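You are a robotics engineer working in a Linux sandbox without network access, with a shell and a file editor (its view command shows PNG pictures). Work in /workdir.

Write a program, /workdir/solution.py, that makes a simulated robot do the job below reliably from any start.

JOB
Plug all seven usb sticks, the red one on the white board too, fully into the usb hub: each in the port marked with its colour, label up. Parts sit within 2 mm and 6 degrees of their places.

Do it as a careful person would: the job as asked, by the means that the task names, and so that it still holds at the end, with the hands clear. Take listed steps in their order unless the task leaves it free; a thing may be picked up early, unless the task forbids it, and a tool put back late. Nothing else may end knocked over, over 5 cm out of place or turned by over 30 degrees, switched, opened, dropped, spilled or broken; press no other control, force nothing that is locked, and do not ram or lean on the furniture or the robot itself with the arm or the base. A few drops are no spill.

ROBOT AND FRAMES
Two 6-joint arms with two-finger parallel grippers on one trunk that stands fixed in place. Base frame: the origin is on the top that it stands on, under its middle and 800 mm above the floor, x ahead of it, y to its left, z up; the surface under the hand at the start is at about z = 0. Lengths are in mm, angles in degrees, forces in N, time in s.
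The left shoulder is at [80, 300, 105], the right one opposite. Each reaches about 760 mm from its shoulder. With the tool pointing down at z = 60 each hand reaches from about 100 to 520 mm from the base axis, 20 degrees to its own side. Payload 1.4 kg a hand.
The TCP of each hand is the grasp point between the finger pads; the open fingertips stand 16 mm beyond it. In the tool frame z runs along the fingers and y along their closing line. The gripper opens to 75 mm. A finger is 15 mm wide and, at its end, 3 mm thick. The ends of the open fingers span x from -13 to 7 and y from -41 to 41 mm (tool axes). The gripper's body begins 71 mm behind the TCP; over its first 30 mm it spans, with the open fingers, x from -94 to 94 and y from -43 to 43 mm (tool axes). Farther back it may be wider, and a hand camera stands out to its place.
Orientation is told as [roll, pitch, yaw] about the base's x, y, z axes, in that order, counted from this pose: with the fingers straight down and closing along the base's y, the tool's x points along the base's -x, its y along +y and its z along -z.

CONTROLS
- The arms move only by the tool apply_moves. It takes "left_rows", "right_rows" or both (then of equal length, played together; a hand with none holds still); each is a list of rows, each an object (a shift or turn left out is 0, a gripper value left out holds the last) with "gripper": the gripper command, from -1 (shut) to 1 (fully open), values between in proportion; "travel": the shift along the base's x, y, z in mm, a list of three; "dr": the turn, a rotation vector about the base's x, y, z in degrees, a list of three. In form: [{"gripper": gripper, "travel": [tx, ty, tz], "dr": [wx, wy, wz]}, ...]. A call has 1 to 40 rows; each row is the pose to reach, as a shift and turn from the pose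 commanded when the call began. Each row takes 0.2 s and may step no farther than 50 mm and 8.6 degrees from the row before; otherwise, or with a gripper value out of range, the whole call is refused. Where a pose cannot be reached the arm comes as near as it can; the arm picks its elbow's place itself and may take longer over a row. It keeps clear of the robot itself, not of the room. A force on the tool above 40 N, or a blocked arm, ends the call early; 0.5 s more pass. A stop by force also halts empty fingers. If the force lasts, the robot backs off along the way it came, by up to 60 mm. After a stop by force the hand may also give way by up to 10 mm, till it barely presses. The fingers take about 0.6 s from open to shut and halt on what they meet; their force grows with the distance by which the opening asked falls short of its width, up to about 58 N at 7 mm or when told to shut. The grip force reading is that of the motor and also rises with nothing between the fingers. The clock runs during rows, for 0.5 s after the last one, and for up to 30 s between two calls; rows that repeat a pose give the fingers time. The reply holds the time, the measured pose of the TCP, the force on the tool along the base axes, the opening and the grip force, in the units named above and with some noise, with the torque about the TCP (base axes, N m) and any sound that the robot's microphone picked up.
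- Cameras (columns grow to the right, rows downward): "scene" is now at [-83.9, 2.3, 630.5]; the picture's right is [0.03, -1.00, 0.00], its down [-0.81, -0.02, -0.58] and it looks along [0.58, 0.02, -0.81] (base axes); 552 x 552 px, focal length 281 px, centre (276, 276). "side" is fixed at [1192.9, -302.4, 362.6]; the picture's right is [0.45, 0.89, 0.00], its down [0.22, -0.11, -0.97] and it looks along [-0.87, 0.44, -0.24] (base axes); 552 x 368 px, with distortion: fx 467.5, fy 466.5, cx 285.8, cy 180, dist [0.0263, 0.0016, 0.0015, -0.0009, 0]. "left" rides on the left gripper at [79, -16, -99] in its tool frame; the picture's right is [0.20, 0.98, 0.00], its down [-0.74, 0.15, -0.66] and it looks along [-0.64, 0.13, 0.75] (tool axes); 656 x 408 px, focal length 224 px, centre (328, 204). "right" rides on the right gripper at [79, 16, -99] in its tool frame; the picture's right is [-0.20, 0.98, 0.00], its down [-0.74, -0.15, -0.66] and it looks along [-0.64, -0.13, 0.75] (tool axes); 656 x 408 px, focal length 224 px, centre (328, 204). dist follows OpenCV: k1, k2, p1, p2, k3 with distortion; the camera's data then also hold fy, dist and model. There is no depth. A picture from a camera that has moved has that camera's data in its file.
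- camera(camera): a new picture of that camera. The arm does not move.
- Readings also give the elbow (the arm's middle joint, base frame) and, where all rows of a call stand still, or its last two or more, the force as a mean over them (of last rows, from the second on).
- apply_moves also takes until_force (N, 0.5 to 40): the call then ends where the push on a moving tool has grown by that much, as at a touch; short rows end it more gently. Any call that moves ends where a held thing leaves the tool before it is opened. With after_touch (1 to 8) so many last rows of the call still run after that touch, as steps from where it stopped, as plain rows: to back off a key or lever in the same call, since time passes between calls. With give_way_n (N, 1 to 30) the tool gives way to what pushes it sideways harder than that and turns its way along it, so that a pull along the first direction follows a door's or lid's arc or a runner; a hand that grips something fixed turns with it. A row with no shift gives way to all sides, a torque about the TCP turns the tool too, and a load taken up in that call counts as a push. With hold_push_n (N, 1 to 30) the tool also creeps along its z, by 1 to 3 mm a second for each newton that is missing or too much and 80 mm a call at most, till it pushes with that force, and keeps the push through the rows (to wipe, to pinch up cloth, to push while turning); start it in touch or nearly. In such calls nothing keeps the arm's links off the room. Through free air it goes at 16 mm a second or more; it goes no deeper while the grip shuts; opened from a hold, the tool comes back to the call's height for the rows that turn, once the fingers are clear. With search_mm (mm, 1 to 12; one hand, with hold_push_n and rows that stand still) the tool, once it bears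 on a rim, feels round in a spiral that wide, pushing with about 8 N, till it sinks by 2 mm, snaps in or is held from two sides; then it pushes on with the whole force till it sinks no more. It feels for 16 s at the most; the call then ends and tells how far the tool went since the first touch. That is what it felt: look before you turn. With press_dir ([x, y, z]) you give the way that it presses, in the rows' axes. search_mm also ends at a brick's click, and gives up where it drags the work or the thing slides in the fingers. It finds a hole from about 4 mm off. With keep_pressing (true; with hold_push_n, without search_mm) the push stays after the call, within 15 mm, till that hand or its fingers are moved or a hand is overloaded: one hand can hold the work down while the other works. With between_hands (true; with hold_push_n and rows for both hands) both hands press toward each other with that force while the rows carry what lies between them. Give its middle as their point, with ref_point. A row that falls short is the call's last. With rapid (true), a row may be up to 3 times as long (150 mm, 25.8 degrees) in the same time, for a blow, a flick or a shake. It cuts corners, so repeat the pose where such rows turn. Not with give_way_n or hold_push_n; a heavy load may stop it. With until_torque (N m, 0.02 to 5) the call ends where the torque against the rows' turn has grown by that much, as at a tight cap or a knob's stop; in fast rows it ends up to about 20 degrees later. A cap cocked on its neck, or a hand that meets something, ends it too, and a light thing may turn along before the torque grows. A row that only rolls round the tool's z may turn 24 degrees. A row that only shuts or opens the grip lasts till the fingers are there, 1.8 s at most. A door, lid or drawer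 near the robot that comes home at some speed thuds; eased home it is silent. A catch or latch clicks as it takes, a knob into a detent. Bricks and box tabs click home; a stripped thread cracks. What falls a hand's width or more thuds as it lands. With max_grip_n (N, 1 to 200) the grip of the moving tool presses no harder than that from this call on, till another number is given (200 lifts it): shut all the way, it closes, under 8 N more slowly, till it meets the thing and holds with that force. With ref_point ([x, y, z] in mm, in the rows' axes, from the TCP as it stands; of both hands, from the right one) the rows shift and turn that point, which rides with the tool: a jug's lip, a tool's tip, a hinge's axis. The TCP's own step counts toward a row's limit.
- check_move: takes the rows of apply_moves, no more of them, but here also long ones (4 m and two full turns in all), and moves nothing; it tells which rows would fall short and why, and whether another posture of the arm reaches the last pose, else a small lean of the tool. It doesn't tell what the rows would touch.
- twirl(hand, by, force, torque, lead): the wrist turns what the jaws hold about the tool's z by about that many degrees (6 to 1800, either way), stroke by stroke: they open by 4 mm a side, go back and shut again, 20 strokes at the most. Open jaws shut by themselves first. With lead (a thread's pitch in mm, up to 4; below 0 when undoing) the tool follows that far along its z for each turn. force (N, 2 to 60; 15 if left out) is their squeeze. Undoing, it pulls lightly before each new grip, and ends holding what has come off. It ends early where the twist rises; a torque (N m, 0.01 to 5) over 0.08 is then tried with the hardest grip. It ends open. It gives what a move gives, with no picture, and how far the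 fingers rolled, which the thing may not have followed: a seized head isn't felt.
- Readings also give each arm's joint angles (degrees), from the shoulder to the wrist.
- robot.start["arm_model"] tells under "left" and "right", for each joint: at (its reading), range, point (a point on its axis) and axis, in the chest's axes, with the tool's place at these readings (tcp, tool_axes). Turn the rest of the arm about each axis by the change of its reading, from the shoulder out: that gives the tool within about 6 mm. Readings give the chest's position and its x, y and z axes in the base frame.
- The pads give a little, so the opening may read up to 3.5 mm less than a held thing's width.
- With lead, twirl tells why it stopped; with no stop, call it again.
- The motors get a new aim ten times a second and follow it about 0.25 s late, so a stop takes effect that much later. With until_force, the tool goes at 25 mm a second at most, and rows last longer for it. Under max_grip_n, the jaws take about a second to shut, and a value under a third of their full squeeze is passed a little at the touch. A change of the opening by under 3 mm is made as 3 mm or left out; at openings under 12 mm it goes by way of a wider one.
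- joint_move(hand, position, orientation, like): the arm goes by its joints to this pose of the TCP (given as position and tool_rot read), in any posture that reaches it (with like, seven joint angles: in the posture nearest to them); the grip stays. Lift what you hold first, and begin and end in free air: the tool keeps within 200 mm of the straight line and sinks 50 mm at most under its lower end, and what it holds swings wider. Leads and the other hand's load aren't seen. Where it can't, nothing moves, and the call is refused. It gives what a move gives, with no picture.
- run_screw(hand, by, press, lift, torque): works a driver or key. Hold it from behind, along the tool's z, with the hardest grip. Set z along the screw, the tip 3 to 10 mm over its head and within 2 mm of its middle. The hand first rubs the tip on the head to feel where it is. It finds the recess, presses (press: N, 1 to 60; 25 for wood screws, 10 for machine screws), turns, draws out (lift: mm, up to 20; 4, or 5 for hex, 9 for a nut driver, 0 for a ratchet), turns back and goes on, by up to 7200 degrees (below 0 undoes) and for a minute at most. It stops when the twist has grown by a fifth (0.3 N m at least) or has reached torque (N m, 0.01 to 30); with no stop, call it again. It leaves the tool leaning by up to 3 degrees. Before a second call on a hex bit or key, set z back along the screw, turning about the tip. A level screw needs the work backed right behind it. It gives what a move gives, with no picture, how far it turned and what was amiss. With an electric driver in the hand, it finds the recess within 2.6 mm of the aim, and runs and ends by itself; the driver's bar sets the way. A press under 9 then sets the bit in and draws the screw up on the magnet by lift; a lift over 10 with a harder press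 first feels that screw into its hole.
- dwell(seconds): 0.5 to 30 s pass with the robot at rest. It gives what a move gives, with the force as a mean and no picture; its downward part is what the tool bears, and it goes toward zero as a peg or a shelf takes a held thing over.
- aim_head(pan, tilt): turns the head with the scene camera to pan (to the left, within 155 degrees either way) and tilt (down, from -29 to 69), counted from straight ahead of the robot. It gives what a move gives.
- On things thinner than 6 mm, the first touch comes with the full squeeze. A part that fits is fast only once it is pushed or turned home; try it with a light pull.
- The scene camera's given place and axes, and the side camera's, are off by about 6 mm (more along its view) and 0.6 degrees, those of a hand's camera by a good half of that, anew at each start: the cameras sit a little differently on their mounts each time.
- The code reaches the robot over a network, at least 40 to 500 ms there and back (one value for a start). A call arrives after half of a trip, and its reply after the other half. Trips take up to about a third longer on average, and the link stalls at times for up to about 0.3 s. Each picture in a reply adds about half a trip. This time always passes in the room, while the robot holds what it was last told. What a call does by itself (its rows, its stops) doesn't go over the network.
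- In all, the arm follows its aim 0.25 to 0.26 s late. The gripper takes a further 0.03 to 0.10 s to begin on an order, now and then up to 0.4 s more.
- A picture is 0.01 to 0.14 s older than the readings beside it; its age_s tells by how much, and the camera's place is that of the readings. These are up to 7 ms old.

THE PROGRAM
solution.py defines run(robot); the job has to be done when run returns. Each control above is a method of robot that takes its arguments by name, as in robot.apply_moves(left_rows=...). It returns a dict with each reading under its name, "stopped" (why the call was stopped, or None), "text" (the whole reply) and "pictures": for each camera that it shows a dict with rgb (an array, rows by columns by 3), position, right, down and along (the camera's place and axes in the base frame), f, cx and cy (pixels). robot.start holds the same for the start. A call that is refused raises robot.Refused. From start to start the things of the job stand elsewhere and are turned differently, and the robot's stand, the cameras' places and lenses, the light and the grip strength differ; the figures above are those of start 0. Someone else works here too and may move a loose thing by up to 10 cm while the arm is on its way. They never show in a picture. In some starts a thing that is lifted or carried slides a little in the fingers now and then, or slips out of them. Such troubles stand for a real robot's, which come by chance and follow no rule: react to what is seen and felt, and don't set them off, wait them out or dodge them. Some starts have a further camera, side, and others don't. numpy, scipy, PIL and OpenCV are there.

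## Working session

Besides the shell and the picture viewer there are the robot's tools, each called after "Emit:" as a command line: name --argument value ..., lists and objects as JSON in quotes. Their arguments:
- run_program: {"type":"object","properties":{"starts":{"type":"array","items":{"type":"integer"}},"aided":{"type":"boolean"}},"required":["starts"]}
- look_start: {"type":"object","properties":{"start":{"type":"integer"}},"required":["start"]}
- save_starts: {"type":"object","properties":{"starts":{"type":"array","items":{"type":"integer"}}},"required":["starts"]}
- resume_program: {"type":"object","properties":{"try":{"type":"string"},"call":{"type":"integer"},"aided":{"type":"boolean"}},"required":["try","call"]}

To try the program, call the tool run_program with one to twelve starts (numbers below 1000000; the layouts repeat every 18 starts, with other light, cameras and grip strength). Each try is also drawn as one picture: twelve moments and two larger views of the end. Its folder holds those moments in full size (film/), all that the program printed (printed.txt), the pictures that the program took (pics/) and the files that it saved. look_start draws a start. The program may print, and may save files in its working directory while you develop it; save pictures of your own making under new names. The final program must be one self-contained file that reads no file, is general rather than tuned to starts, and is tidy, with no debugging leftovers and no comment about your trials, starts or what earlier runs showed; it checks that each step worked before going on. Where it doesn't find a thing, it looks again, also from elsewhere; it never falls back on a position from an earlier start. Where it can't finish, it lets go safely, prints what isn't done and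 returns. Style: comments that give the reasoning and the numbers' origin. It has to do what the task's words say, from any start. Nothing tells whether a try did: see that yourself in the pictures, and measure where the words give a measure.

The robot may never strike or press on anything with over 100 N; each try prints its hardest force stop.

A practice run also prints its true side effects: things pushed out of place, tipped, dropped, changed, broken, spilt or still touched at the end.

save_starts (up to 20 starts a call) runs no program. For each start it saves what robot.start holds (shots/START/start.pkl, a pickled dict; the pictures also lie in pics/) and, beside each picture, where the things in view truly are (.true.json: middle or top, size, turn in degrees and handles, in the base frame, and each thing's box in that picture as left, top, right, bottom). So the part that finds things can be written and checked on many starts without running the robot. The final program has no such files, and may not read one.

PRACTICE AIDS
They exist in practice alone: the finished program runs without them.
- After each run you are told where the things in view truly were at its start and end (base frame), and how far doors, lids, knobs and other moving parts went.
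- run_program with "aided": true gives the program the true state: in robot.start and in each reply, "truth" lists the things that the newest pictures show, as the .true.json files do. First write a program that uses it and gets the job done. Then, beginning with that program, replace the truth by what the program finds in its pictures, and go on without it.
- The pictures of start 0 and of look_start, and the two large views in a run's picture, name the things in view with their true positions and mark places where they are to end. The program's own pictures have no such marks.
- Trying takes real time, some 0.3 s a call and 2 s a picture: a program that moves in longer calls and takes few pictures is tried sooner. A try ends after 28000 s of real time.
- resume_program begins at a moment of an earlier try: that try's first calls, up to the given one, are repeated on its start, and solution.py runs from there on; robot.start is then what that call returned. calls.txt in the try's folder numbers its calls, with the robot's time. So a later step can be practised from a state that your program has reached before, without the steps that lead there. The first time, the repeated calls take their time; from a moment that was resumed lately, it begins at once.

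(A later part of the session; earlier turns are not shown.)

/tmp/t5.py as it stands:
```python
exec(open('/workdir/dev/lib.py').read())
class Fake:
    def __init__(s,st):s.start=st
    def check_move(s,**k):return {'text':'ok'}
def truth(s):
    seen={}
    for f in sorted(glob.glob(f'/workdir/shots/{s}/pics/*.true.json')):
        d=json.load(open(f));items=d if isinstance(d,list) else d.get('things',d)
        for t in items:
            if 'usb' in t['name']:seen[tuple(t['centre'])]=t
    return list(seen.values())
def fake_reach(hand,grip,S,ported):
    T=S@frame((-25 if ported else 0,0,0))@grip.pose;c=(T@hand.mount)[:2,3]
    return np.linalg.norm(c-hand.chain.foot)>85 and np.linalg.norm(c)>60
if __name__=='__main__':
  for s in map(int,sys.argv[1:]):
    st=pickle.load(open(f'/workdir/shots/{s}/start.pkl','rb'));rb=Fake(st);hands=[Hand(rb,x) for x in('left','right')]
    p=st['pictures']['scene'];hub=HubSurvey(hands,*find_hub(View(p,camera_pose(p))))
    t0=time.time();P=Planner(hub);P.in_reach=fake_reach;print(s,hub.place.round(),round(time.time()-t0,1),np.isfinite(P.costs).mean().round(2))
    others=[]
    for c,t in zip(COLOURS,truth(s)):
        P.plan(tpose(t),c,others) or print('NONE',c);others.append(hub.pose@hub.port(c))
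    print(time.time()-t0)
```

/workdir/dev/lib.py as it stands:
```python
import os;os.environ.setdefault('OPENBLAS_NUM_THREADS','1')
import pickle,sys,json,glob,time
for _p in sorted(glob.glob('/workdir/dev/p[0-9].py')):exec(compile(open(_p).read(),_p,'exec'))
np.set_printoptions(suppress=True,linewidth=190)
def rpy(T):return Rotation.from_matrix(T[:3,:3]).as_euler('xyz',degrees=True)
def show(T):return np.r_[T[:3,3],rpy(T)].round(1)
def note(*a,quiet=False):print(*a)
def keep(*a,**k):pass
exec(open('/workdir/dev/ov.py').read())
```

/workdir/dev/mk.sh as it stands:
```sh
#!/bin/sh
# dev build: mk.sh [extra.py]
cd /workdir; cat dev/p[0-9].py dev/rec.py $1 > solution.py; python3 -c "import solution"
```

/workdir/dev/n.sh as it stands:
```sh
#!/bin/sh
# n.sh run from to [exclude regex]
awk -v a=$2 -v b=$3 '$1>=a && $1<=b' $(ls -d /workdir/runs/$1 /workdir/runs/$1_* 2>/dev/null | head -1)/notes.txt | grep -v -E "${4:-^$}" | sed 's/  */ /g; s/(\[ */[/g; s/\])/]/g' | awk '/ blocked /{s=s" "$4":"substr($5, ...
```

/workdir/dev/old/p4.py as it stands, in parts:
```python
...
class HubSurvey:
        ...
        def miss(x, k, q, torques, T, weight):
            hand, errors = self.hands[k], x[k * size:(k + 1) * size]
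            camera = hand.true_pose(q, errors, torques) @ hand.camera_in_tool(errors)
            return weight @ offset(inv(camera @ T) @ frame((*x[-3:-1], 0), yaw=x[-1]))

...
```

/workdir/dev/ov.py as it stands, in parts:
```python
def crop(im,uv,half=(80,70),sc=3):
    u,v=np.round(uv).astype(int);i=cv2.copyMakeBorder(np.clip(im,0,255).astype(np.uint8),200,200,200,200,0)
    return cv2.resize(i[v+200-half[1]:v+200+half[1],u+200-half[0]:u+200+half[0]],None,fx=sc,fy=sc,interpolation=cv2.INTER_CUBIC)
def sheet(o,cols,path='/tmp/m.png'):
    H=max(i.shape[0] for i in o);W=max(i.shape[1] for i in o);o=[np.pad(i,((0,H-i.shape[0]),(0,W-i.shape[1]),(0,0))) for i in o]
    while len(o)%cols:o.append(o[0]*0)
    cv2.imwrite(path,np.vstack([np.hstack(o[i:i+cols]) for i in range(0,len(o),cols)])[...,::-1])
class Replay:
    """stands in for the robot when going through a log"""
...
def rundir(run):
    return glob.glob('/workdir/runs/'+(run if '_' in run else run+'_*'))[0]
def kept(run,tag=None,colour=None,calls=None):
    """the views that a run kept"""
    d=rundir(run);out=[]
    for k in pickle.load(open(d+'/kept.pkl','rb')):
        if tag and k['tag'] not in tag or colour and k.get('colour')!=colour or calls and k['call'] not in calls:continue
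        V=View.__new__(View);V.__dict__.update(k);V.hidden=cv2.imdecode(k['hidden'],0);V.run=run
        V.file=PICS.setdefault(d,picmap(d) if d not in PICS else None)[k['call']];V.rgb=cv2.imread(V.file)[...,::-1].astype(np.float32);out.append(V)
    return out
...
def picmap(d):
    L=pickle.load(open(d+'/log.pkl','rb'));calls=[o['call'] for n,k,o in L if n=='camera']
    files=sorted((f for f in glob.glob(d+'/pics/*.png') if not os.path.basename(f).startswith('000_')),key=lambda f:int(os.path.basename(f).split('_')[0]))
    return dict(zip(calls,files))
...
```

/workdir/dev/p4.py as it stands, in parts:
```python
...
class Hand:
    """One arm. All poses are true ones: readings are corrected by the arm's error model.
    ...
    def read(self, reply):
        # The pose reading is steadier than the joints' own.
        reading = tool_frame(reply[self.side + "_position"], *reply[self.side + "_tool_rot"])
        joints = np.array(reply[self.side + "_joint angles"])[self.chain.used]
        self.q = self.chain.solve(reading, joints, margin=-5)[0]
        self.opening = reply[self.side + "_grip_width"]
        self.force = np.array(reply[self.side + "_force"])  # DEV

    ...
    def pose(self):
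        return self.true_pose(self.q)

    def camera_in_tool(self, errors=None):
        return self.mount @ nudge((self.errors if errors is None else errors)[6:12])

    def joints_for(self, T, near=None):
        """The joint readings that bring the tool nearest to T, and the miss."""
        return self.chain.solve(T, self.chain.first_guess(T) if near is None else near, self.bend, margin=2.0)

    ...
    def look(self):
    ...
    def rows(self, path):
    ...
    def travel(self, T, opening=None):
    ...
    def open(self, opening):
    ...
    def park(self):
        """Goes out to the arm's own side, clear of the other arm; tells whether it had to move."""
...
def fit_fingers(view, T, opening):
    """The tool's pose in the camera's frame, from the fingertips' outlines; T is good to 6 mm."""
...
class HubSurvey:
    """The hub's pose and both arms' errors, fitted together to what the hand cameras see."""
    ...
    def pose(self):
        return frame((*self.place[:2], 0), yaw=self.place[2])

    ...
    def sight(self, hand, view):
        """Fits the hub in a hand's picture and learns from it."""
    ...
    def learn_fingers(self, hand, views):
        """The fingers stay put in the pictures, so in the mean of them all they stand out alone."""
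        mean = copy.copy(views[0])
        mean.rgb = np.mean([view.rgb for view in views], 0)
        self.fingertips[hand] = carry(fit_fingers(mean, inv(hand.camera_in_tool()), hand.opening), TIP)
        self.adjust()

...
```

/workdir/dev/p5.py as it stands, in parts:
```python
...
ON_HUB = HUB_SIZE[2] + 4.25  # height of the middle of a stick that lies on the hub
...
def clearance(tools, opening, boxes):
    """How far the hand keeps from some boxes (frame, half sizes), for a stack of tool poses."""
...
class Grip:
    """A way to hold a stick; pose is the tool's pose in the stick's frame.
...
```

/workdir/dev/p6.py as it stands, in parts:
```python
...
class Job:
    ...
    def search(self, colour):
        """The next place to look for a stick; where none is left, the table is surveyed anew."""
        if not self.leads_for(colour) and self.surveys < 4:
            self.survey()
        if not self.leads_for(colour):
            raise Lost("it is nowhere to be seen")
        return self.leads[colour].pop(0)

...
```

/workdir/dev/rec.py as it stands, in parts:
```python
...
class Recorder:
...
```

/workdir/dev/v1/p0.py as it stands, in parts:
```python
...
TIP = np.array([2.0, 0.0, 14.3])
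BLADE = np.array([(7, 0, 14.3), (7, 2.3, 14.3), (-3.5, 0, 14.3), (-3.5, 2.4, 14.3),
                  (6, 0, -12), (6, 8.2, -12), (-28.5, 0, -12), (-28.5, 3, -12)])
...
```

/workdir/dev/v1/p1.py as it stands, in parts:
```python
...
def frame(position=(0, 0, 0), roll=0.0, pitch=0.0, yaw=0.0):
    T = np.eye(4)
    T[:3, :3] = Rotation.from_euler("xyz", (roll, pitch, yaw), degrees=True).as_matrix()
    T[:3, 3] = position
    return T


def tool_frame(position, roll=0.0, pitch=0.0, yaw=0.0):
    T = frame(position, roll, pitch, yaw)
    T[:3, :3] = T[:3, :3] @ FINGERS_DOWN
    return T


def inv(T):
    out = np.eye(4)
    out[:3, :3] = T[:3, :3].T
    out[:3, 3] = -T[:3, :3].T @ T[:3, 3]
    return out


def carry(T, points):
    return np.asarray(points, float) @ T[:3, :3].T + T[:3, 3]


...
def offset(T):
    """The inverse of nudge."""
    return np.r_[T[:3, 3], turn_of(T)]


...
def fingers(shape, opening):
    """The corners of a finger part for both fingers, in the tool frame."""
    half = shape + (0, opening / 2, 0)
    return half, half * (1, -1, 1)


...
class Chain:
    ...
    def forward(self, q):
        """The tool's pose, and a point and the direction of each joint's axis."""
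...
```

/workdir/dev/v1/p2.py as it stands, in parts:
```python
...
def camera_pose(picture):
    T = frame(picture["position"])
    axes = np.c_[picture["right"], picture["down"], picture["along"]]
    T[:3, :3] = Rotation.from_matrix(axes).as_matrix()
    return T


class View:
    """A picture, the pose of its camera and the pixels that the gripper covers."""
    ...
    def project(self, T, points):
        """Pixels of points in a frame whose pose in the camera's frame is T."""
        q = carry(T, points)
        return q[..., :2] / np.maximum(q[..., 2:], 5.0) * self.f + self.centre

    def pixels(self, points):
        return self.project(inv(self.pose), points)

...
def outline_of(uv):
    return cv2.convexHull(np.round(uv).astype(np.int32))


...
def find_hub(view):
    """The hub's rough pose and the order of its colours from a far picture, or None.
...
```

```bash
cd /workdir
cat > dev/e20.py <<'E'

def run(robot):
    import re
    hands=[Hand(robot,s) for s in('left','right')];hands[0].partner,hands[1].partner=hands[::-1]
    rb=Recorder(robot);out={}
    xs=np.arange(205,205-35*3,-3.)
    for h,ys,rolls in((hands[0],(216,231),(0,16,24,31,37,42,46,55)),(hands[1],(216,),(16,24,31,37,42,46))):
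        h.partner.park();h.travel(tool_frame((260,150 if h.side=='left' else 100,95),0,-5,0))
        for y in ys:
            for roll in rolls:
                line=[]
                for pitch in(-28,-21,-14,-7,0,6,12):
                    g=Grip(0,pitch,roll);T=np.array([frame((x,y,23))@g.pose for x in xs]);q,miss=h.joints_for(T)
                    path=np.vstack([np.linspace(h.q,q[0],5)[1:],q])
                    t=robot.check_move(**{h.side+'_rows':h.rows(path)})['text']
                    m=re.search(r'fall short: row ([\d, ]+)',t);bad=set(int(k)-5 for k in m.group(1).replace(',',' ').split()) if m else set()
                    ok=[k for k in range(len(xs)) if k not in bad and miss[k]<.5]
                    first=next((k for k in range(ok[0],len(xs)) if k not in ok),len(xs)) if ok else 0
                    line.append('%3d-%3d'%(xs[first-1],xs[ok[0]]) if ok else '   -   ');out[h.side,y,roll,pitch]=(q,miss,t)
                print(h.side[0],y,'%3d'%roll,' '.join(line))
    pickle.dump(out,open('scan.pkl','wb'))
E
dev/mk.sh dev/e20.py; cat > /tmp/a.py <<'E'
exec(open('/workdir/dev/lib.py').read())
box=[(frame((0,0,-100)),(2000,2000,100)),(frame((25.5,0,0)),(25.5,160,46))]
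print('max depth with 1 mm room; red port')
for roll in(-46,-42,-37,0,16,24,31,37,42,46,55):
    l=[]
    for pitch in(-28,-21,-14,-7,0,6,12):
        g=Grip(0,pitch,roll);d=np.arange(-10,20,.5);c=clearance(np.array([frame((x-13.5,138,23))@g.pose for x in d]),g.release,box)
        l.append('%5.1f'%d[c>1].max() if (c>1).any() else '  -  ')
    print('%3d'%roll,*l)
E
python3 /tmp/a.py
```

```text
max depth with 1 mm room; red port
-46  19.5  19.5  19.5  19.5  18.5  13.5   7.5
-42  19.5  19.5  19.5  19.5  18.5  13.5   7.5
-37  19.5  19.5  19.5  19.5  19.0  13.5   7.5
  0  19.5  19.5  19.5  18.5  16.0  17.0   8.0
 16  19.5  19.5  19.5  18.0  12.5   6.5  -3.5
 24  19.5  19.5  17.5  14.5   6.5  -0.5   -  
 31  19.5  19.5  16.5  11.0   0.5   -     -  
 37  19.5  17.5  13.5   6.0   -     -     -  
 42  19.5  15.5  10.5   -     -     -     -  
 46  19.5  13.5   -     -     -     -     -  
 55   -     -     -     -     -     -     -  
```

Emit:
run_program --starts '[11]' --aided true

```text
start 11: the program ran to its end; ended at 89 s after 162 calls; force stops 0; side effects: none; picture: runs/020_start11/film.png
truly, at the start (base frame, mm): usb stick middle [569.0, 303.0, 17.0], turned -81.0 degrees; usb stick middle [265.0, -77.0, 4.0], turned 22.0 degrees; usb stick middle [185.0, -237.0, 4.0], turned 66.0 degrees; usb stick middle [370.0, -109.0, 4.0], turned 85.0 degrees; usb stick middle [278.0, 125.0, 4.0], turned 9.0 degrees; usb stick middle [380.0, -308.0, 4.0], turned -14.0 degrees; usb stick middle [102.0, -119.0, 4.0], turned -144.0 degrees; camera target plate middle [436.0, 204.0, 14.0], turned -83.0 degrees; crimp pin middle [304.0, 244.0, 3.0], turned -59.0 degrees; white plastic board middle [553.0, 358.0, 6.0], turned -82.0 degrees;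 bench scale middle [325.0, -450.0, 9.0], turned -90.0 degrees; copier copy key middle [490.0, -460.0, 46.0], slid to -0.0 (shut 0.0, open 2.0); red test lead middle [295.0, 444.0, 3.0]; copier check key middle [490.0, -500.0, 46.0], slid to -0.0 (shut 0.0, open 2.0); pendant reverse key middle [540.0, 117.0, 26.0], slid to -0.0 (shut 0.0, open 2.0); stick copier middle [530.0, -480.0, 23.0], turned -90.0 degrees
truly, at the end (base frame, mm): usb stick middle [569.0, 303.0, 17.0], turned -81.0 degrees; usb stick middle [265.0, -77.0, 4.0], turned 22.0 degrees; usb stick middle [185.0, -237.0, 4.0], turned 66.0 degrees; usb stick middle [370.0, -109.0, 4.0], turned 85.0 degrees; usb stick middle [278.0, 125.0, 4.0], turned 9.0 degrees; usb stick middle [380.0, -308.0, 4.0], turned -14.0 degrees; usb stick middle [102.0, -119.0, 4.0], turned -144.0 degrees; dowel pin middle [264.0, 41.0, 29.0], turned -90.0 degrees; dowel pin middle [316.0, 41.0, 29.0], turned -90.0 degrees; pin stand middle [290.0, 15.0, 9.0], turned -90.0 degrees; dowel pin middle [264.0, -11.0, 29.0], turned -90.0 degrees; dowel pin middle [316.0, -11.0, 29.0], turned -90.0 degrees; red test lead middle [295.0, 444.0, 3.0]; crimp pin middle [304.0, 244.0, 3.0], turned -59.0 degrees; camera target plate middle [436.0, 204.0, 14.0], turned -83.0 degrees; white plastic board middle [553.0, 358.0, 6.0], turned -82.0 degrees
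truly, parts that move: copier copy key slides from 0 (shut) to 2 (open) mm: -0 at the start, -0 to -0 on the way, -0 at the end; copier check key slides from 0 (shut) to 2 (open) mm: -0 at the start, -0 to -0 on the way, -0 at the end; pendant reverse key slides from 0 (shut) to 2 (open) mm: -0 at the start, -0 to -0 on the way, -0 at the end; copier erase key slides from 0 (shut) to 2 (open) mm: -0 at the start, -0 to -0 on the way, -0 at the end; bench scale tare button slides from 0 (shut) to 2 (open) mm: -0 at the start, -0 to -0 on the way, -0 at the end
l 216   0 181-205 175-205 166-205 157-205 151-205 148-205 142-205
l 216  16 166-205 157-205 148-205 145-205 142-205 139-205 139-205
l 216  24 151-205 145-205 139-205 142-205 142-205 139-205 139-205
l 216  31 145-205 142-205 142-205 145-205 142-205 139-205 139-205
l 216  37 145-205 142-205 142-205 145-205 142-205 142-205 142-205
l 216  42 142-205 142-205 145-205 145-205 142-205 142-205 142-205
l 216  46 142-205 142-205 145-205 145-205 142-205 142-205 142-205
l 216  55 142-205 142-205 145-205 145-205 145-205 142-205 145-181
l 231   0 187-205 178-205 169-205 160-205 154-205 151-205 145-205
l 231  16 175-205 166-205 160-205 154-205 151-205 148-205 142-205
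l 231  24 166-205 160-205 154-205 151-205 148-205 142-205 139-205
l 231  31 160-205 151-205 148-205 145-205 139-205 136-205 133-205
l 231  37 151-205 145-205 142-205 139-205 136-205 136-205 136-205
l 231  42 145-205 139-205 139-205 139-205 139-205 136-205 136-205
l 231  46 139-205 139-205 139-205 139-205 139-205 136-205 136-205
l 231  55 136-205 139-205 139-205 139-205 139-205 139-205 139-205
r 216  16 172-205 163-205 157-205 154-205 148-205 145-205 139-205
r 216  24 166-205 160-205 151-205 148-205 145-205 139-205 136-205
r 216  31 157-205 151-205 145-205 145-205 139-205 136-205 133-205
r 216  37 148-205 142-205 142-205 139-205 136-205 133-205 133-205
r 216  42 142-205 139-205 139-205 139-205 136-205 133-205 133-205
r 216  46 136-205 136-205 139-205 136-205 136-205 133-205 133-205
```

```bash
cd /workdir; cat > /tmp/a.py <<'E'
exec(open('/tmp/t5.py').read().split("if __name__")[0])
O=pickle.load(open(rundir('020')+'/scan.pkl','rb'))
import re,collections
print(collections.Counter((k[0],re.sub(r'[-\d.]+','#',t.split('(row')[1]).split('degrees;')[-1][:90]) for k,(q,m,t) in O.items()))
st=pickle.load(open(f'/workdir/shots/11/start.pkl','rb'));h=Hand(Fake(st),'left');print(h.chain.low,h.chain.high);print(h.chain.points.round(),h.chain.at)
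for k in[('left',216,r,p) for r,p in((0,-14),(0,0),(0,12),(24,-28),(24,-14),(24,0),(24,12),(42,-28),(42,-14),(42,0),(55,-14))]+[('left',231,42,0),('left',231,24,0)]:
    q,m,t=O[k];i=int(re.search(r'\(row (\d+)',t).group(1))-5
    T,P,A=h.chain.forward(q[i]);cam=(T@h.mount)[:3,3]
    rad=lambda p:(round(np.linalg.norm(p[:2]-h.chain.foot)),round(p[2]))
    print(k[1:],q[i].round(),'tcp',T[:3,3].round(),'cam',cam.round(),rad(cam),'rackback',rad(carry(T,(94,0,-86))),'j4',P[3].round(),'elbow',P[2].round())
E
python3 /tmp/a.py
```

```text
Counter({('left', ' no clear posture reaches the last pose from here)'): 112, ('right', ' no clear posture reaches the last pose from here)'): 42})
[-148.  -88.   20.  -88.    2. -118.] [173. 118. 175.  88. 178. 118.]
[[ 60. 300.  64.]
 [ 80. 300. 105.]
 [194. 299. 343.]
 [446. 298. 351.]
 [484. 297. 276.]
 [444. 297. 242.]] [ 0.37 25.63 76.24 79.28 89.58  0.38]
(216, 0, -14) [ 48. -40. 148.  61. 100.  48.] tcp [140. 208.  45.] cam [ 36. 194. 121.] (109, 121) rackback (97, 103) j4 [127. 224. 290.] elbow [-40. 413. 306.]
(216, 0, 0) [ 40. -31. 146.  63.  90.  40.] tcp [124. 209.  42.] cam [ 42. 195. 140.] (106, 140) rackback (94, 125) j4 [161. 215. 283.] elbow [-28. 374. 332.]
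(216, 0, 12) [ 34. -21. 144.  65.  83.  34.] tcp [114. 211.  40.] cam [ 54. 196. 154.] (104, 154) rackback (91, 142) j4 [196. 207. 269.] elbow [ -1. 341. 352.]
(216, 24, -28) [ 84. -14. 141.  73. 120.  84.] tcp [116. 204.  37.] cam [ -2. 169.  77.] (145, 77) rackback (128, 66) j4 [ 78. 115. 261.] elbow [ 55. 345. 361.]
(216, 24, -14) [ 74. -13. 140.  72. 110.  74.] tcp [107. 204.  37.] cam [  5. 159. 102.] (151, 102) rackback (136, 92) j4 [114. 116. 266.] elbow [ 48. 340. 362.]
(216, 24, 0) [ 60.  -9. 138.  71. 102.  63.] tcp [108. 206.  35.] cam [ 27. 152. 120.] (152, 120) rackback (136, 113) j4 [162. 119. 258.] elbow [ 50. 318. 366.]
(216, 24, 12) [ 51.  -2. 136.  72.  95.  55.] tcp [107. 207.  35.] cam [ 49. 147. 133.] (153, 133) rackback (137, 129) j4 [203. 122. 244.] elbow [ 65. 293. 369.]
(216, 42, -28) [ 88.   7. 134.  80. 119.  88.] tcp [106. 206.  32.] cam [-11. 160.  59.] (157, 59) rackback (138, 56) j4 [ 68.  47. 214.] elbow [ 62. 247. 367.]
(216, 42, -14) [ 76.   7. 132.  78. 113.  79.] tcp [108. 206.  32.] cam [  6. 143.  79.] (166, 79) rackback (148, 77) j4 [120.  48. 219.] elbow [ 73. 247. 367.]
(216, 42, 0) [ 66.  10. 131.  78. 106.  72.] tcp [106. 208.  31.] cam [ 26. 129.  95.] (174, 95) rackback (157, 95) j4 [168.  55. 213.] elbow [ 87. 239. 365.]
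(216, 55, -14) [ 78.  21. 127.  84. 114.  83.] tcp [106. 209.  30.] cam [  4. 136.  61.] (174, 61) rackback (156, 65) j4 [120.  11. 174.] elbow [ 83. 186. 351.]
(231, 42, 0) [ 65.   7. 134.  77. 106.  71.] tcp [103. 223.  31.] cam [ 23. 144.  95.] (160, 95) rackback (144, 95) j4 [166.  71. 213.] elbow [ 82. 252. 367.]
(231, 24, 0) [ 56. -11. 140.  71. 103.  58.] tcp [115. 221.  35.] cam [ 34. 167. 120.] (136, 120) rackback (120, 113) j4 [170. 136. 259.] elbow [ 42. 327. 364.]
```

```bash
cd /workdir; python3 -c "
import cv2,glob
f=sorted(glob.glob('runs/019_start11/film/*'));print(f)
import numpy as np
a=cv2.imread(sorted(glob.glob('runs/019_start1/film/*'))[4]);print(a.shape)
"; ls shots/*/pics/*side.png | head -20
```

```text
['runs/019_start11/film/00_0s.png', 'runs/019_start11/film/01_31s.png', 'runs/019_start11/film/02_75s.png', 'runs/019_start11/film/03_115s.png', 'runs/019_start11/film/04_169s.png', 'runs/019_start11/film/05_267s.png', 'runs/019_start11/film/06_428s.png', 'runs/019_start11/film/07_613s.png', 'runs/019_start11/film/08_802s.png', 'runs/019_start11/film/09_939s.png', 'runs/019_start11/film/10_1098s.png', 'runs/019_start11/film/11_1288s.png']
(400, 640, 3)
shots/0/pics/000_side.png
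shots/1/pics/000_side.png
shots/10/pics/000_side.png
shots/11/pics/000_side.png
shots/12/pics/000_side.png
shots/13/pics/000_side.png
shots/14/pics/000_side.png
shots/15/pics/000_side.png
shots/16/pics/000_side.png
shots/17/pics/000_side.png
shots/2/pics/000_side.png
shots/3/pics/000_side.png
shots/4/pics/000_side.png
shots/5/pics/000_side.png
shots/6/pics/000_side.png
shots/7/pics/000_side.png
shots/8/pics/000_side.png
shots/9/pics/000_side.png
```

```bash
cd /workdir; cat > /tmp/a.py <<'E'
exec(open('/workdir/dev/lib.py').read())
st=pickle.load(open(f'/workdir/shots/11/start.pkl','rb'));p=st['pictures']['scene'];V=View(p,camera_pose(p))
o=[crop(V.rgb,V.pixels((100,230,10)),(80,60),4)]
p=st['pictures']['side'];W=View(p,camera_pose(p));o.append(crop(W.rgb,W.pixels((100,250,20)),(53,40),6))
for V in kept('019_start11',('load','depth'),'white')[:1]+kept('019_start11',('depth',),'white')[-1:]:o.append(np.clip(V.rgb,0,255).astype(np.uint8)[::-1,::-1])
sheet(o,2)
E
python3 /tmp/a.py
```

```text
(no output)
```

View /tmp/m.png

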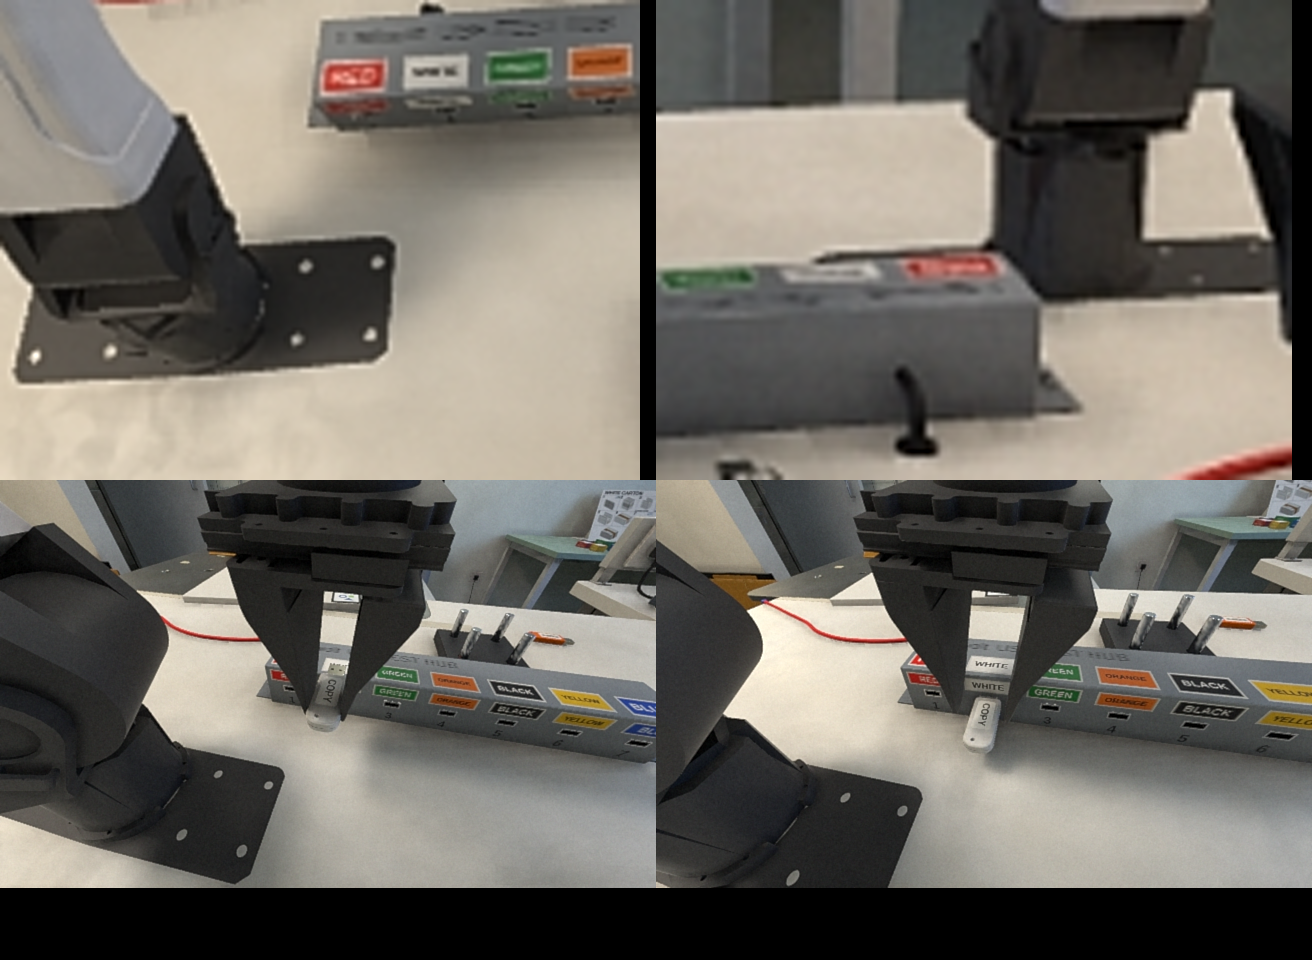

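```bash
cd /workdir; cat > dev/e21.py <<'E'

def run(robot):
    import re
    hands=[Hand(robot,s) for s in('left','right')];hands[0].partner,hands[1].partner=hands[::-1]
    rb=Recorder(robot);out={}
    xs=np.arange(175,175-30*2,-2.);h=hands[0]
    h.partner.park();h.travel(tool_frame((260,150,95),0,-5,0),18)
    for y,z in((216,23),(216,27),(216,31),(216,17),(206,23),(226,23)):
        for roll in (24,31,37):
            line=[]
            for pitch in(-28,-21,-14,-7,0):
                g=Grip(0,pitch,roll);T=np.array([frame((x,y,z))@g.pose for x in xs]);q,miss=h.joints_for(T)
                path=np.vstack([np.linspace(h.q,q[0],5)[1:],q])
                t=robot.check_move(**{h.side+'_rows':h.rows(path)})['text']
                m=re.search(r'fall short: row ([\d, ]+)',t);bad=set(int(k)-5 for k in m.group(1).replace(',',' ').split()) if m else set()
                ok=[k for k in range(len(xs)) if k not in bad and miss[k]<.5]
                first=next((k for k in range(ok[0],len(xs)) if k not in ok),len(xs)) if ok else 0
                line.append('%3d'%(xs[first-1]) if ok else ' - ')
            print(y,z,'%3d:'%roll,' '.join(line),end='   ')
        print()
E
dev/mk.sh dev/e21.py
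```

```text
(no output)
```

Emit:
run_program --starts '[11]' --aided true

```text
start 11: the program ran to its end; ended at 49 s after 94 calls; force stops 0; side effects: none; picture: runs/021_start11/film.png
truly, at the start (base frame, mm): usb stick middle [569.0, 303.0, 17.0], turned -81.0 degrees; usb stick middle [265.0, -77.0, 4.0], turned 22.0 degrees; usb stick middle [185.0, -237.0, 4.0], turned 66.0 degrees; usb stick middle [370.0, -109.0, 4.0], turned 85.0 degrees; usb stick middle [278.0, 125.0, 4.0], turned 9.0 degrees; usb stick middle [380.0, -308.0, 4.0], turned -14.0 degrees; usb stick middle [102.0, -119.0, 4.0], turned -144.0 degrees; camera target plate middle [436.0, 204.0, 14.0], turned -83.0 degrees; crimp pin middle [304.0, 244.0, 3.0], turned -59.0 degrees; white plastic board middle [553.0, 358.0, 6.0], turned -82.0 degrees; bench scale middle [325.0, -450.0, 9.0], turned -90.0 degrees; copier copy key middle [490.0, -460.0, 46.0], slid to -0.0 (shut 0.0, open 2.0); red test lead middle [295.0, 444.0, 3.0]; copier check key middle [490.0, -500.0, 46.0], slid to -0.0 (shut 0.0, open 2.0); pendant reverse key middle [540.0, 117.0, 26.0], slid to -0.0 (shut 0.0, open 2.0); stick copier middle [530.0, -480.0, 23.0], turned -90.0 degrees
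truly, at the end (base frame, mm): usb stick middle [569.0, 303.0, 17.0], turned -81.0 degrees; usb stick middle [265.0, -77.0, 4.0], turned 22.0 degrees; usb stick middle [185.0, -237.0, 4.0], turned 66.0 degrees; usb stick middle [370.0, -109.0, 4.0], turned 85.0 degrees; usb stick middle [278.0, 125.0, 4.0], turned 9.0 degrees; usb stick middle [380.0, -308.0, 4.0], turned -14.0 degrees; usb stick middle [102.0, -119.0, 4.0], turned -144.0 degrees; dowel pin middle [264.0, 41.0, 29.0], turned -90.0 degrees; dowel pin middle [316.0, 41.0, 29.0], turned -90.0 degrees; bench scale middle [325.0, -450.0, 9.0], turned -90.0 degrees; copier power key middle [490.0, -416.0, 46.0], slid to -0.0 (shut 0.0, open 2.0); crimp pin middle [304.0, 244.0, 3.0], turned -59.0 degrees; copier copy key middle [490.0, -460.0, 46.0], slid to -0.0 (shut 0.0, open 2.0); pin stand middle [290.0, 15.0, 9.0], turned -90.0 degrees; copier check key middle [490.0, -500.0, 46.0], slid to -0.0 (shut 0.0, open 2.0); dowel pin middle [264.0, -11.0, 29.0], turned -90.0 degrees
truly, parts that move: copier copy key slides from 0 (shut) to 2 (open) mm: -0 at the start, -0 to -0 on the way, -0 at the end; copier check key slides from 0 (shut) to 2 (open) mm: -0 at the start, -0 to -0 on the way, -0 at the end; pendant reverse key slides from 0 (shut) to 2 (open) mm: -0 at the start, -0 to -0 on the way, -0 at the end; copier erase key slides from 0 (shut) to 2 (open) mm: -0 at the start, -0 to -0 on the way, -0 at the end; bench scale tare button slides from 0 (shut) to 2 (open) mm: -0 at the start, -0 to -0 on the way, -0 at the end; copier power key slides from 0 (shut) to 2 (open) mm: -0 at the start, -0 to -0 on the way, -0 at the end
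216 23  24: 149 145 141 141 141   216 23  31: 149 145 143 143 141   216 23  37: 147 143 143 143 143   
216 27  24: 147 143 139 141 141   216 27  31: 147 143 141 143 143   216 27  37: 147 143 143 143 143   
216 31  24: 145 141 139 141 141   216 31  31: 145 141 141 143 143   216 31  37: 145 141 143 143 143   
216 17  24: 151 147 143 141 141   216 17  31: 151 145 143 143 141   216 17  37: 151 145 145 143 141   
206 23  24: 143 139 137 137 137   206 23  31: 143 139 137 139 139   206 23  37: 143 137 137 139 139   
226 23  24: 151 147 143 143 141   226 23  31: 151 147 145 145 143   226 23  37: 151 147 147 145 143
```

```bash
cd /workdir
cat > /tmp/a.py <<'E'
exec(open('/workdir/dev/lib.py').read())
box=[(frame((25.5,0,0)),(25.5,160,46))]
def G(p,r,dx):
    g=Grip(0,p,r);g.pose=frame((dx,0,0))@g.pose;return g
for p,r,dx in((0,-42,0),(-7,16,0),(-14,24,0),(-14,24,6),(-14,24,9),(-14,24,12),(-21,24,8),(-21,24,12),(-7,24,7),(-14,16,12),(-21,31,10)):
    g=G(p,r,dx);side=np.sign(r);l=[]
    for ang,xs in((45,27),(45,24),(55,27),(60,27),(60,29),(65,30)):
        S=frame((0,0,ON_HUB),yaw=-ang*side)@frame((xs,0,0))
        l.append('%d/%d:%5.1f'%(ang,xs,min(clearance((S@g.pose)[None],o,box)[0] for o in(19,g.opening))))
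    d=np.arange(-10,30,.5);c=clearance(np.array([frame((x-13.5,138,23))@g.pose for x in d]),g.release,box)
    print(p,r,dx,'pad',carry(g.pose,TIP)[0].round(1),'tcp',g.pose[0,3].round(1),'maxdepth',d[c>1].max(),*l)
E
python3 /tmp/a.py; for r in 018 019_start1 019_start5 019_start11 019_start4; do grep -A7 -E " set " runs/$r*/notes.txt -h | grep -E "spot|set" | grep -A1 " set " | grep -v "^--" | sed 's/  */ /g' | cut -c1-90 | paste - - ; done 2>/dev/null | sort -u | head -30
```

```text
0 -42 0 pad -37.0 tcp -35.0 maxdepth 18.5 45/27:  2.0 45/24:  4.1 55/27:  3.8 60/27:  3.6 60/29:  2.6 65/30:  2.0
-7 16 0 pad -33.0 tcp -32.8 maxdepth 18.0 45/27:  2.7 45/24:  3.4 55/27:  2.6 60/27:  2.6 60/29:  2.6 65/30:  2.6
-14 24 0 pad -30.4 tcp -32.0 maxdepth 17.5 45/27:  3.0 45/24:  3.0 55/27:  3.0 60/27:  3.0 60/29:  3.0 65/30:  3.0
-14 24 6 pad -24.4 tcp -26.0 maxdepth 11.5 45/27: -0.3 45/24:  1.8 55/27:  1.6 60/27:  2.5 60/29:  1.5 65/30:  2.1
-14 24 9 pad -21.4 tcp -23.0 maxdepth 8.5 45/27: -2.4 45/24: -0.3 55/27: -0.2 60/27:  1.0 60/29: -0.0 65/30:  0.9
-14 24 12 pad -18.4 tcp -20.0 maxdepth 5.5 45/27: -3.0 45/24: -2.4 55/27: -1.9 60/27: -0.5 60/29: -1.5 65/30: -0.4
-21 24 8 pad -21.0 tcp -24.3 maxdepth 14.0 45/27: -1.3 45/24: -0.1 55/27:  0.1 60/27:  1.3 60/29:  0.3 65/30:  1.2
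-21 24 12 pad -17.0 tcp -20.3 maxdepth 10.0 45/27: -2.3 45/24: -1.4 55/27: -1.3 60/27: -0.7 60/29: -1.3 65/30: -0.5
-7 24 7 pad -27.6 tcp -27.4 maxdepth 7.5 45/27:  0.5 45/24:  2.6 55/27:  2.5 60/27:  3.0 60/29:  2.5 65/30:  3.0
-14 16 12 pad -17.6 tcp -19.2 maxdepth 9.0 45/27: -0.8 45/24: -0.5 55/27: -0.2 60/27:  0.1 60/29: -0.2 65/30:  0.3
-21 31 10 pad -19.0 tcp -22.3 maxdepth 10.5 45/27: -3.1 45/24: -2.4 55/27: -2.1 60/27: -0.8 60/29: -1.8 65/30: -0.8
 103 305 set [ 0.3 1.8 -0.5 0.2 -0.1 0.1] [ 1.2 -1.1 1.3]	 107 311 spot red 0.82 [ 1. -1. 1.] -3 ((-0.0), (0.49), 'red')
 106 307 set [-1.2 0.7 0.8 -0. 0.1 -0. ] [ 0.1 1. -0.7]	 110 316 spot red 0.77 [ 1. 5. -1.] -6 ((-0.0), (0.49), 'red')
 124 345 set [-0.7 0.8 0.3 0.3 -0. -0.2] [ 0.7 -1.3 0.6]	 128 352 spot white 0.5 [125. 122. -44.] 46 None
 126 350 set [-0.1 0.7 0.1 -0.1 -0.1 0. ] [ 0.8 -0.5 1.1]	 130 356 spot red 0.81 [-0. -1. 0.] -3 ((-0.0), (0.49), 'red')
 148 392 set [ 1.5 0.4 -0.4 0.1 -0.2 -0.1] [-0.1 0.8 -0.1]	 152 399 spot red 0.81 [1. 0. 1.] 3 ((-0.0), (0.47), 'red')
 151 407 set [-0.7 -0.7 0.7 0. 0. -0.2] [0.6 0.8 1. ]	 157 424 spot green 0.8 [ 2. -2. 1.] 0 ((2.09), (0.34), 'green')
 165 424 set [ 0.4 -0.2 -1.1 -0. 0.2 0. ] [-0.4 1.1 0.5]	 169 430 spot red 0.82 [ 1. -2. 0.] -3 ((-0.0), (0.5), 'red')
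 191 746 set [-0.1 -0.3 -0.1 -0.5 -0.1 0.2] [0.3 1.5 2.1]	 197 766 spot green 0.81 [ 1. -2. 1.] 0 ((1.54), (0.29), 'green')
 230 591 set [-0.1 -1.2 0.1 -0.4 0.1 0.2] [1.4 0.5 0.3]	 235 605 spot white 0.4 [-3. 0. 1.] 3 None
 234 641 set [-1.1 -0.3 -0.3 -0.1 0.1 0. ] [-1.5 0.4 0.6]	 238 650 spot yellow 0.81 [ 0. -0. -0.] 0 ((0.83), (0.39), 'yellow')
 269 961 set [1. 0.5 0.1 0.2 0.3 0.2] [ 1.3 -2.6 0.3]	 275 981 spot black 0.76 [-0. 2. 0.] 0 ((3.01), (0.27), 'black')
 315 815 set [ 0.4 -0. -7. -0.6 0.3 -0.1] [0.4 0.9 4.3]	 321 831 spot blue 0.65 [ 2. -1. 1.] 1 ((2.75), (0.6), 'blue')
 349 941 set [-0.8 -0.1 -7.5 -0.8 0.4 -0. ] [-0.5 0.2 5.1]	 355 960 spot green 0.77 [ 2. -6. 0.] -3 ((8.43), (0.33), 'green')
 487 1292 set [ 0.7 -1.2 -1.8 -0.5 -0.1 -0.1] [-0.3 -0.2 2.2]	 491 1301 spot yellow 0.87 [-1. -2. -0.] -1 ((0.66), (0.29), 'yellow')
 79 247 set [-0.5 -0.1 0.2 0. 0.1 0.1] [-0.5 1. 0.2]	 83 255 spot red 0.84 [-1. 2. -0.] 1 ((-0.0), (0.56), 'red')
 80 259 set [ 0. 0.2 1. 0. -0.1 -0.2] [ 0. 0.2 -0.1]	 84 267 spot red 0.84 [-1. 0. 1.] -3 ((-0.0), (0.48), 'red')
 81 274 set [0.5 1.1 0.5 0.4 0.2 0.1] [ 0.3 0.3 -0.3]	 85 284 spot red 0.8 [-0. -3. 0.] 0 ((-0.0), (0.57), 'red')
```

```bash
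cd /workdir; cat >> dev/ov.py <<'E'
def calviews(run):
    """the calibration views of a run, per hand, as (hand, [views])"""
    d=rundir(run);L=pickle.load(open(d+'/log.pkl','rb'));rb=Replay(L);hands=[Hand(rb,s) for s in('left','right')];pm=picmap(d);out={h:[] for h in hands};scenes=[]
    for n,k,o in L[1:]:
        if 'left_position' in o:
            for h in hands:h.read(o)
        if n=='camera':
            o['pictures'][k['camera']]['rgb']=cv2.imread(pm[o['call']])[...,::-1]
            if k['camera']=='scene':
                p=o['pictures']['scene'];scenes.append(View(p,camera_pose(p)))
                if out[hands[1]]:break
            else:
                h=hands[k['camera']=='right'];rb.pic=o;V=h.look();V.q=h.q;V.reply=o;V.opening=h.opening;out[h].append(V)
    return out,scenes[0],rb
E
cat > /tmp/a.py <<'E'
exec(open('/workdir/dev/lib.py').read())
o=[]
for run in('019_start5','019_start1','019_start11','019_start4','018'):
    C,sc,rb=calviews(run)
    for h,Vs in C.items():
        M=copy.copy(Vs[0]);M.rgb=np.mean([v.rgb for v in Vs],0);T0=inv(h.camera_in_tool());T=fit_fingers(M,T0,Vs[0].opening)
        print(run,h.side,len(Vs),Vs[0].opening,offset(T0@inv(T)).round(1),(inv(T)[:3,3]-inv(T0)[:3,3]).round(1))
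        if run in('019_start5','019_start1'):
            im=cv2.resize((255*(M.rgb/255)**.6).astype(np.uint8),None,fx=4,fy=4,interpolation=cv2.INTER_CUBIC)
            for P,c in((T0,(0,255,0)),(T,(255,0,255))):
                for b in fingers(BLADE,Vs[0].opening):cv2.polylines(im,[outline_of((M.project(P,b)+.5)*4)],True,c,1)
            u,v=(M.project(T,TIP)*4).astype(int);o.append(im[v-130:v+200,u-320:u+320])
sheet(o,2)
E
python3 /tmp/a.py
```

```text
019_start5 left 7 75.0 [ 0.7 -5.  12.9 -0.  -0.   0. ] [-4.5  1.6 13. ]
019_start5 right 7 75.0 [-4.2 -3.4  4.1 -0.   0.  -0. ] [ 0.8 -4.2  5.3]
019_start1 left 7 75.0 [ 0.7 -2.4  1.8 -0.   0.   0. ] [0.7 0.6 3. ]
019_start1 right 7 75.0 [-0.7  1.4 -0.3 -0.  -0.  -0. ] [-0.7 -0.8 -1.1]
019_start11 left 7 75.0 [-0.9  1.   1.2 -0.   0.   0. ] [-1.7 -0.6  0.3]
019_start11 right 6 75.0 [-1.8 -1.5 -2.5 -0.  -0.  -0. ] [ 3.1 -1.2 -0.9]
019_start4 left 7 75.0 [-1.6 -1.   2.6 -0.   0.   0. ] [-1.3 -1.3  2.6]
019_start4 right 7 75.0 [-2.8  0.6 -3.4 -0.  -0.  -0. ] [ 2.3 -2.4 -3. ]
018 left 7 74.9 [-0.4 -3.   5.2 -0.   0.   0. ] [-1.3 -0.2  5.9]
018 right 7 74.9 [-1.3  1.1 -0.8 -0.  -0.   0. ] [-0.  -1.3 -1.4]
```

View /tmp/m.png

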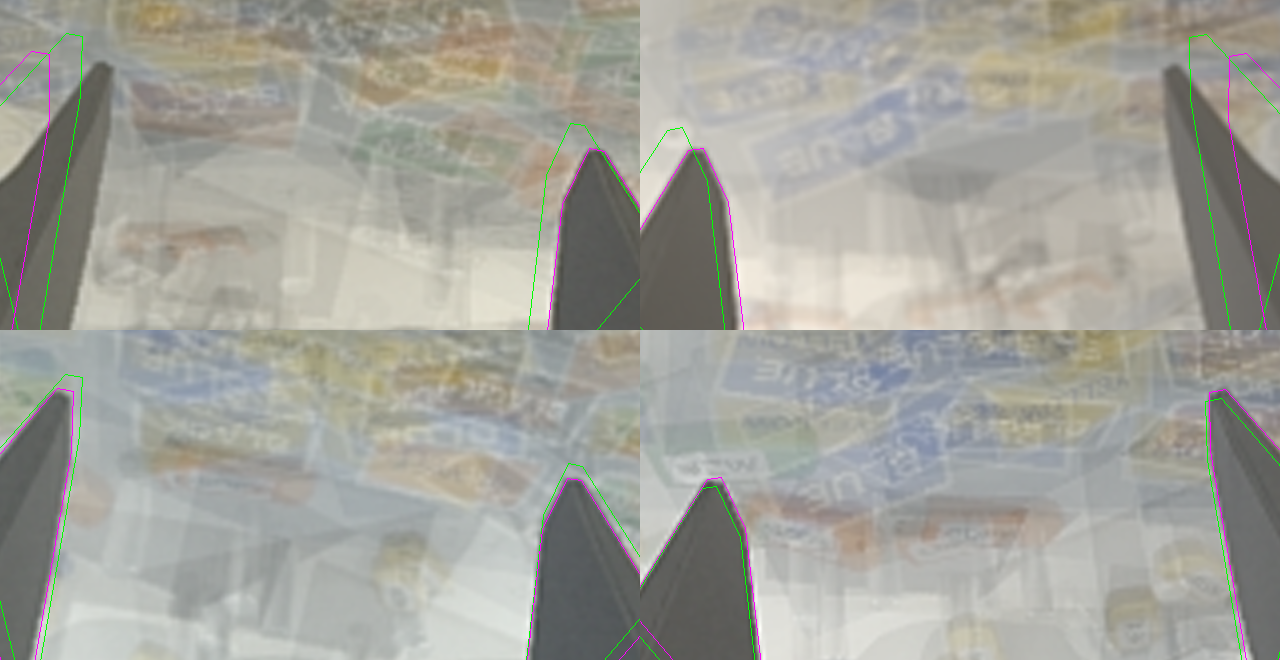

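```bash
cd /workdir; dev/n.sh 019_start5 305 349 "hub \(|plan|leads"; cat > /tmp/a.py <<'E'
exec(open('/workdir/dev/lib.py').read())
def note(*a,quiet=False):pass
def recal(run):
    C,sc,rb=calviews(run);hands=list(C);hub=HubSurvey(hands,*find_hub(sc))
    for h,Vs in C.items():
        for V in Vs:
            h.read(V.reply) if 'left_position' in V.reply else setattr(h,'q',V.q)
            V.pose=h.pose@h.camera_in_tool();hub.sight(h,V)
        e0=h.errors.copy();h.opening=Vs[0].opening;hub.learn_fingers(h,Vs)
        print(run,h.side,len(hub.sightings[h]),e0[6:9].round(1),h.errors.round(1),hub.place.round(1),round(hub.cost),(carry(h.camera_in_tool(),hub.fingertips[h])-TIP).round(1))
    return hub,C
if __name__=='__main__':
  hub,C=recal('019_start5');o=[]
  for h,Vs in C.items():
    M=copy.copy(Vs[0]);M.rgb=np.mean([v.rgb for v in Vs],0);T=inv(h.camera_in_tool())
    im=cv2.resize((255*(M.rgb/255)**.6).astype(np.uint8),None,fx=4,fy=4,interpolation=cv2.INTER_CUBIC)
    for b in fingers(BLADE,Vs[0].opening):cv2.polylines(im,[outline_of((M.project(T,b)+.5)*4)],True,(255,0,255),1)
    u,v=(M.project(T,TIP)*4).astype(int);o.append(im[v-130:v+200,u-320:u+320])
  sheet(o,2)
E
cp /tmp/a.py /tmp/recal.py; python3 /tmp/a.py
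```

```text
 307 865 spot green 0.88 [-1. 6. -0.] 0 ((1.75), (0.21), 'green')
 307 865 green right (180, -8, 0) to 9
 310 870 inspect green 0.88 ((0.27), [-0.8, -0.6, 0.8, -0.1, -0.4, 0.1])
 311 874 ground 5 13.7 z 20.6 [ 5.2 -5.4 15.9]
 316 881 grasp [-1. 0.7 0.8 -0. -0.3 -0.2] 0.0 [-0.2 0.2 0.4]
 316 881 !! green right (180, -8, 0) 9 the fingers shut to 0.0 mm
 320 888 spot green 0.74 [-1. 1. -0.] 2 ((1.92), (0.2), 'green')
 320 888 green right (180, -8, 0) to 9
 322 891 inspect green 0.86 ((0.27), [-0.8, -0.3, 0.9, -0.1, -0.8, 0.1])
 323 894 ground 5 13.4 z 21.3 [ 4.8 -6.7 14.6]
 328 902 grasp [-1.1 1.2 0.9 -0.3 -0.3 -0.1] 0.9 [ 0.8 -0.3 -0.4]
 328 902 !! green right (180, -8, 0) 9 the fingers shut to 0.9 mm
 332 908 spot green 0.73 [-1. 1. 0.] 2 ((1.0), (0.2), 'green')
 334 913 spot green 0.87 [ 1. -2. -0.] 1 ((1.28), (0.21), 'green')
 334 913 green right (180, -18, 0) to 9
 336 916 inspect green 0.83 ((0.27), [-0.5, -0.1, 0.8, 0. , -0.6, -0. ])
 337 920 ground 5 -1.6 z 5.7 [ 0.4 -2.2 3.5]
 342 927 grasp [ 1. 1.5 -0.6 -0.2 0.2 0.3] 18.4 [-0.4 -1. -1.5]
 348 938 load green [0.7, 0.39, 0.28] False ((0.46), [-0. , 0. , -0.3, -0.6, 1.7, -0.3])
 348 938 hub None
 349 941 set [-0.8 -0.1 -7.5 -0.8 0.4 -0. ] [-0.5 0.2 5.1]
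019_start5 left 7 [-3.4 -4.1 -1.8] [-0.9  0.  -0.5  1.4 -1.9 -4.1 -4.1 -4.2 -2.6 -0.2  0.2  0.2  0.1  0.2  0.7] [203.1 130.6   0.4] 21 [-0.3  0.2  0.1]
019_start5 right 7 [  0.6  -2.  -12.1] [  3.    0.4  -2.4  -5.    0.5  -2.   -0.2  -1.7 -13.1  -0.    0.3   0.    0.    0.2   0.6] [211.9 137.5   3.3] 51 [-0.3  0.2  0.1]
```

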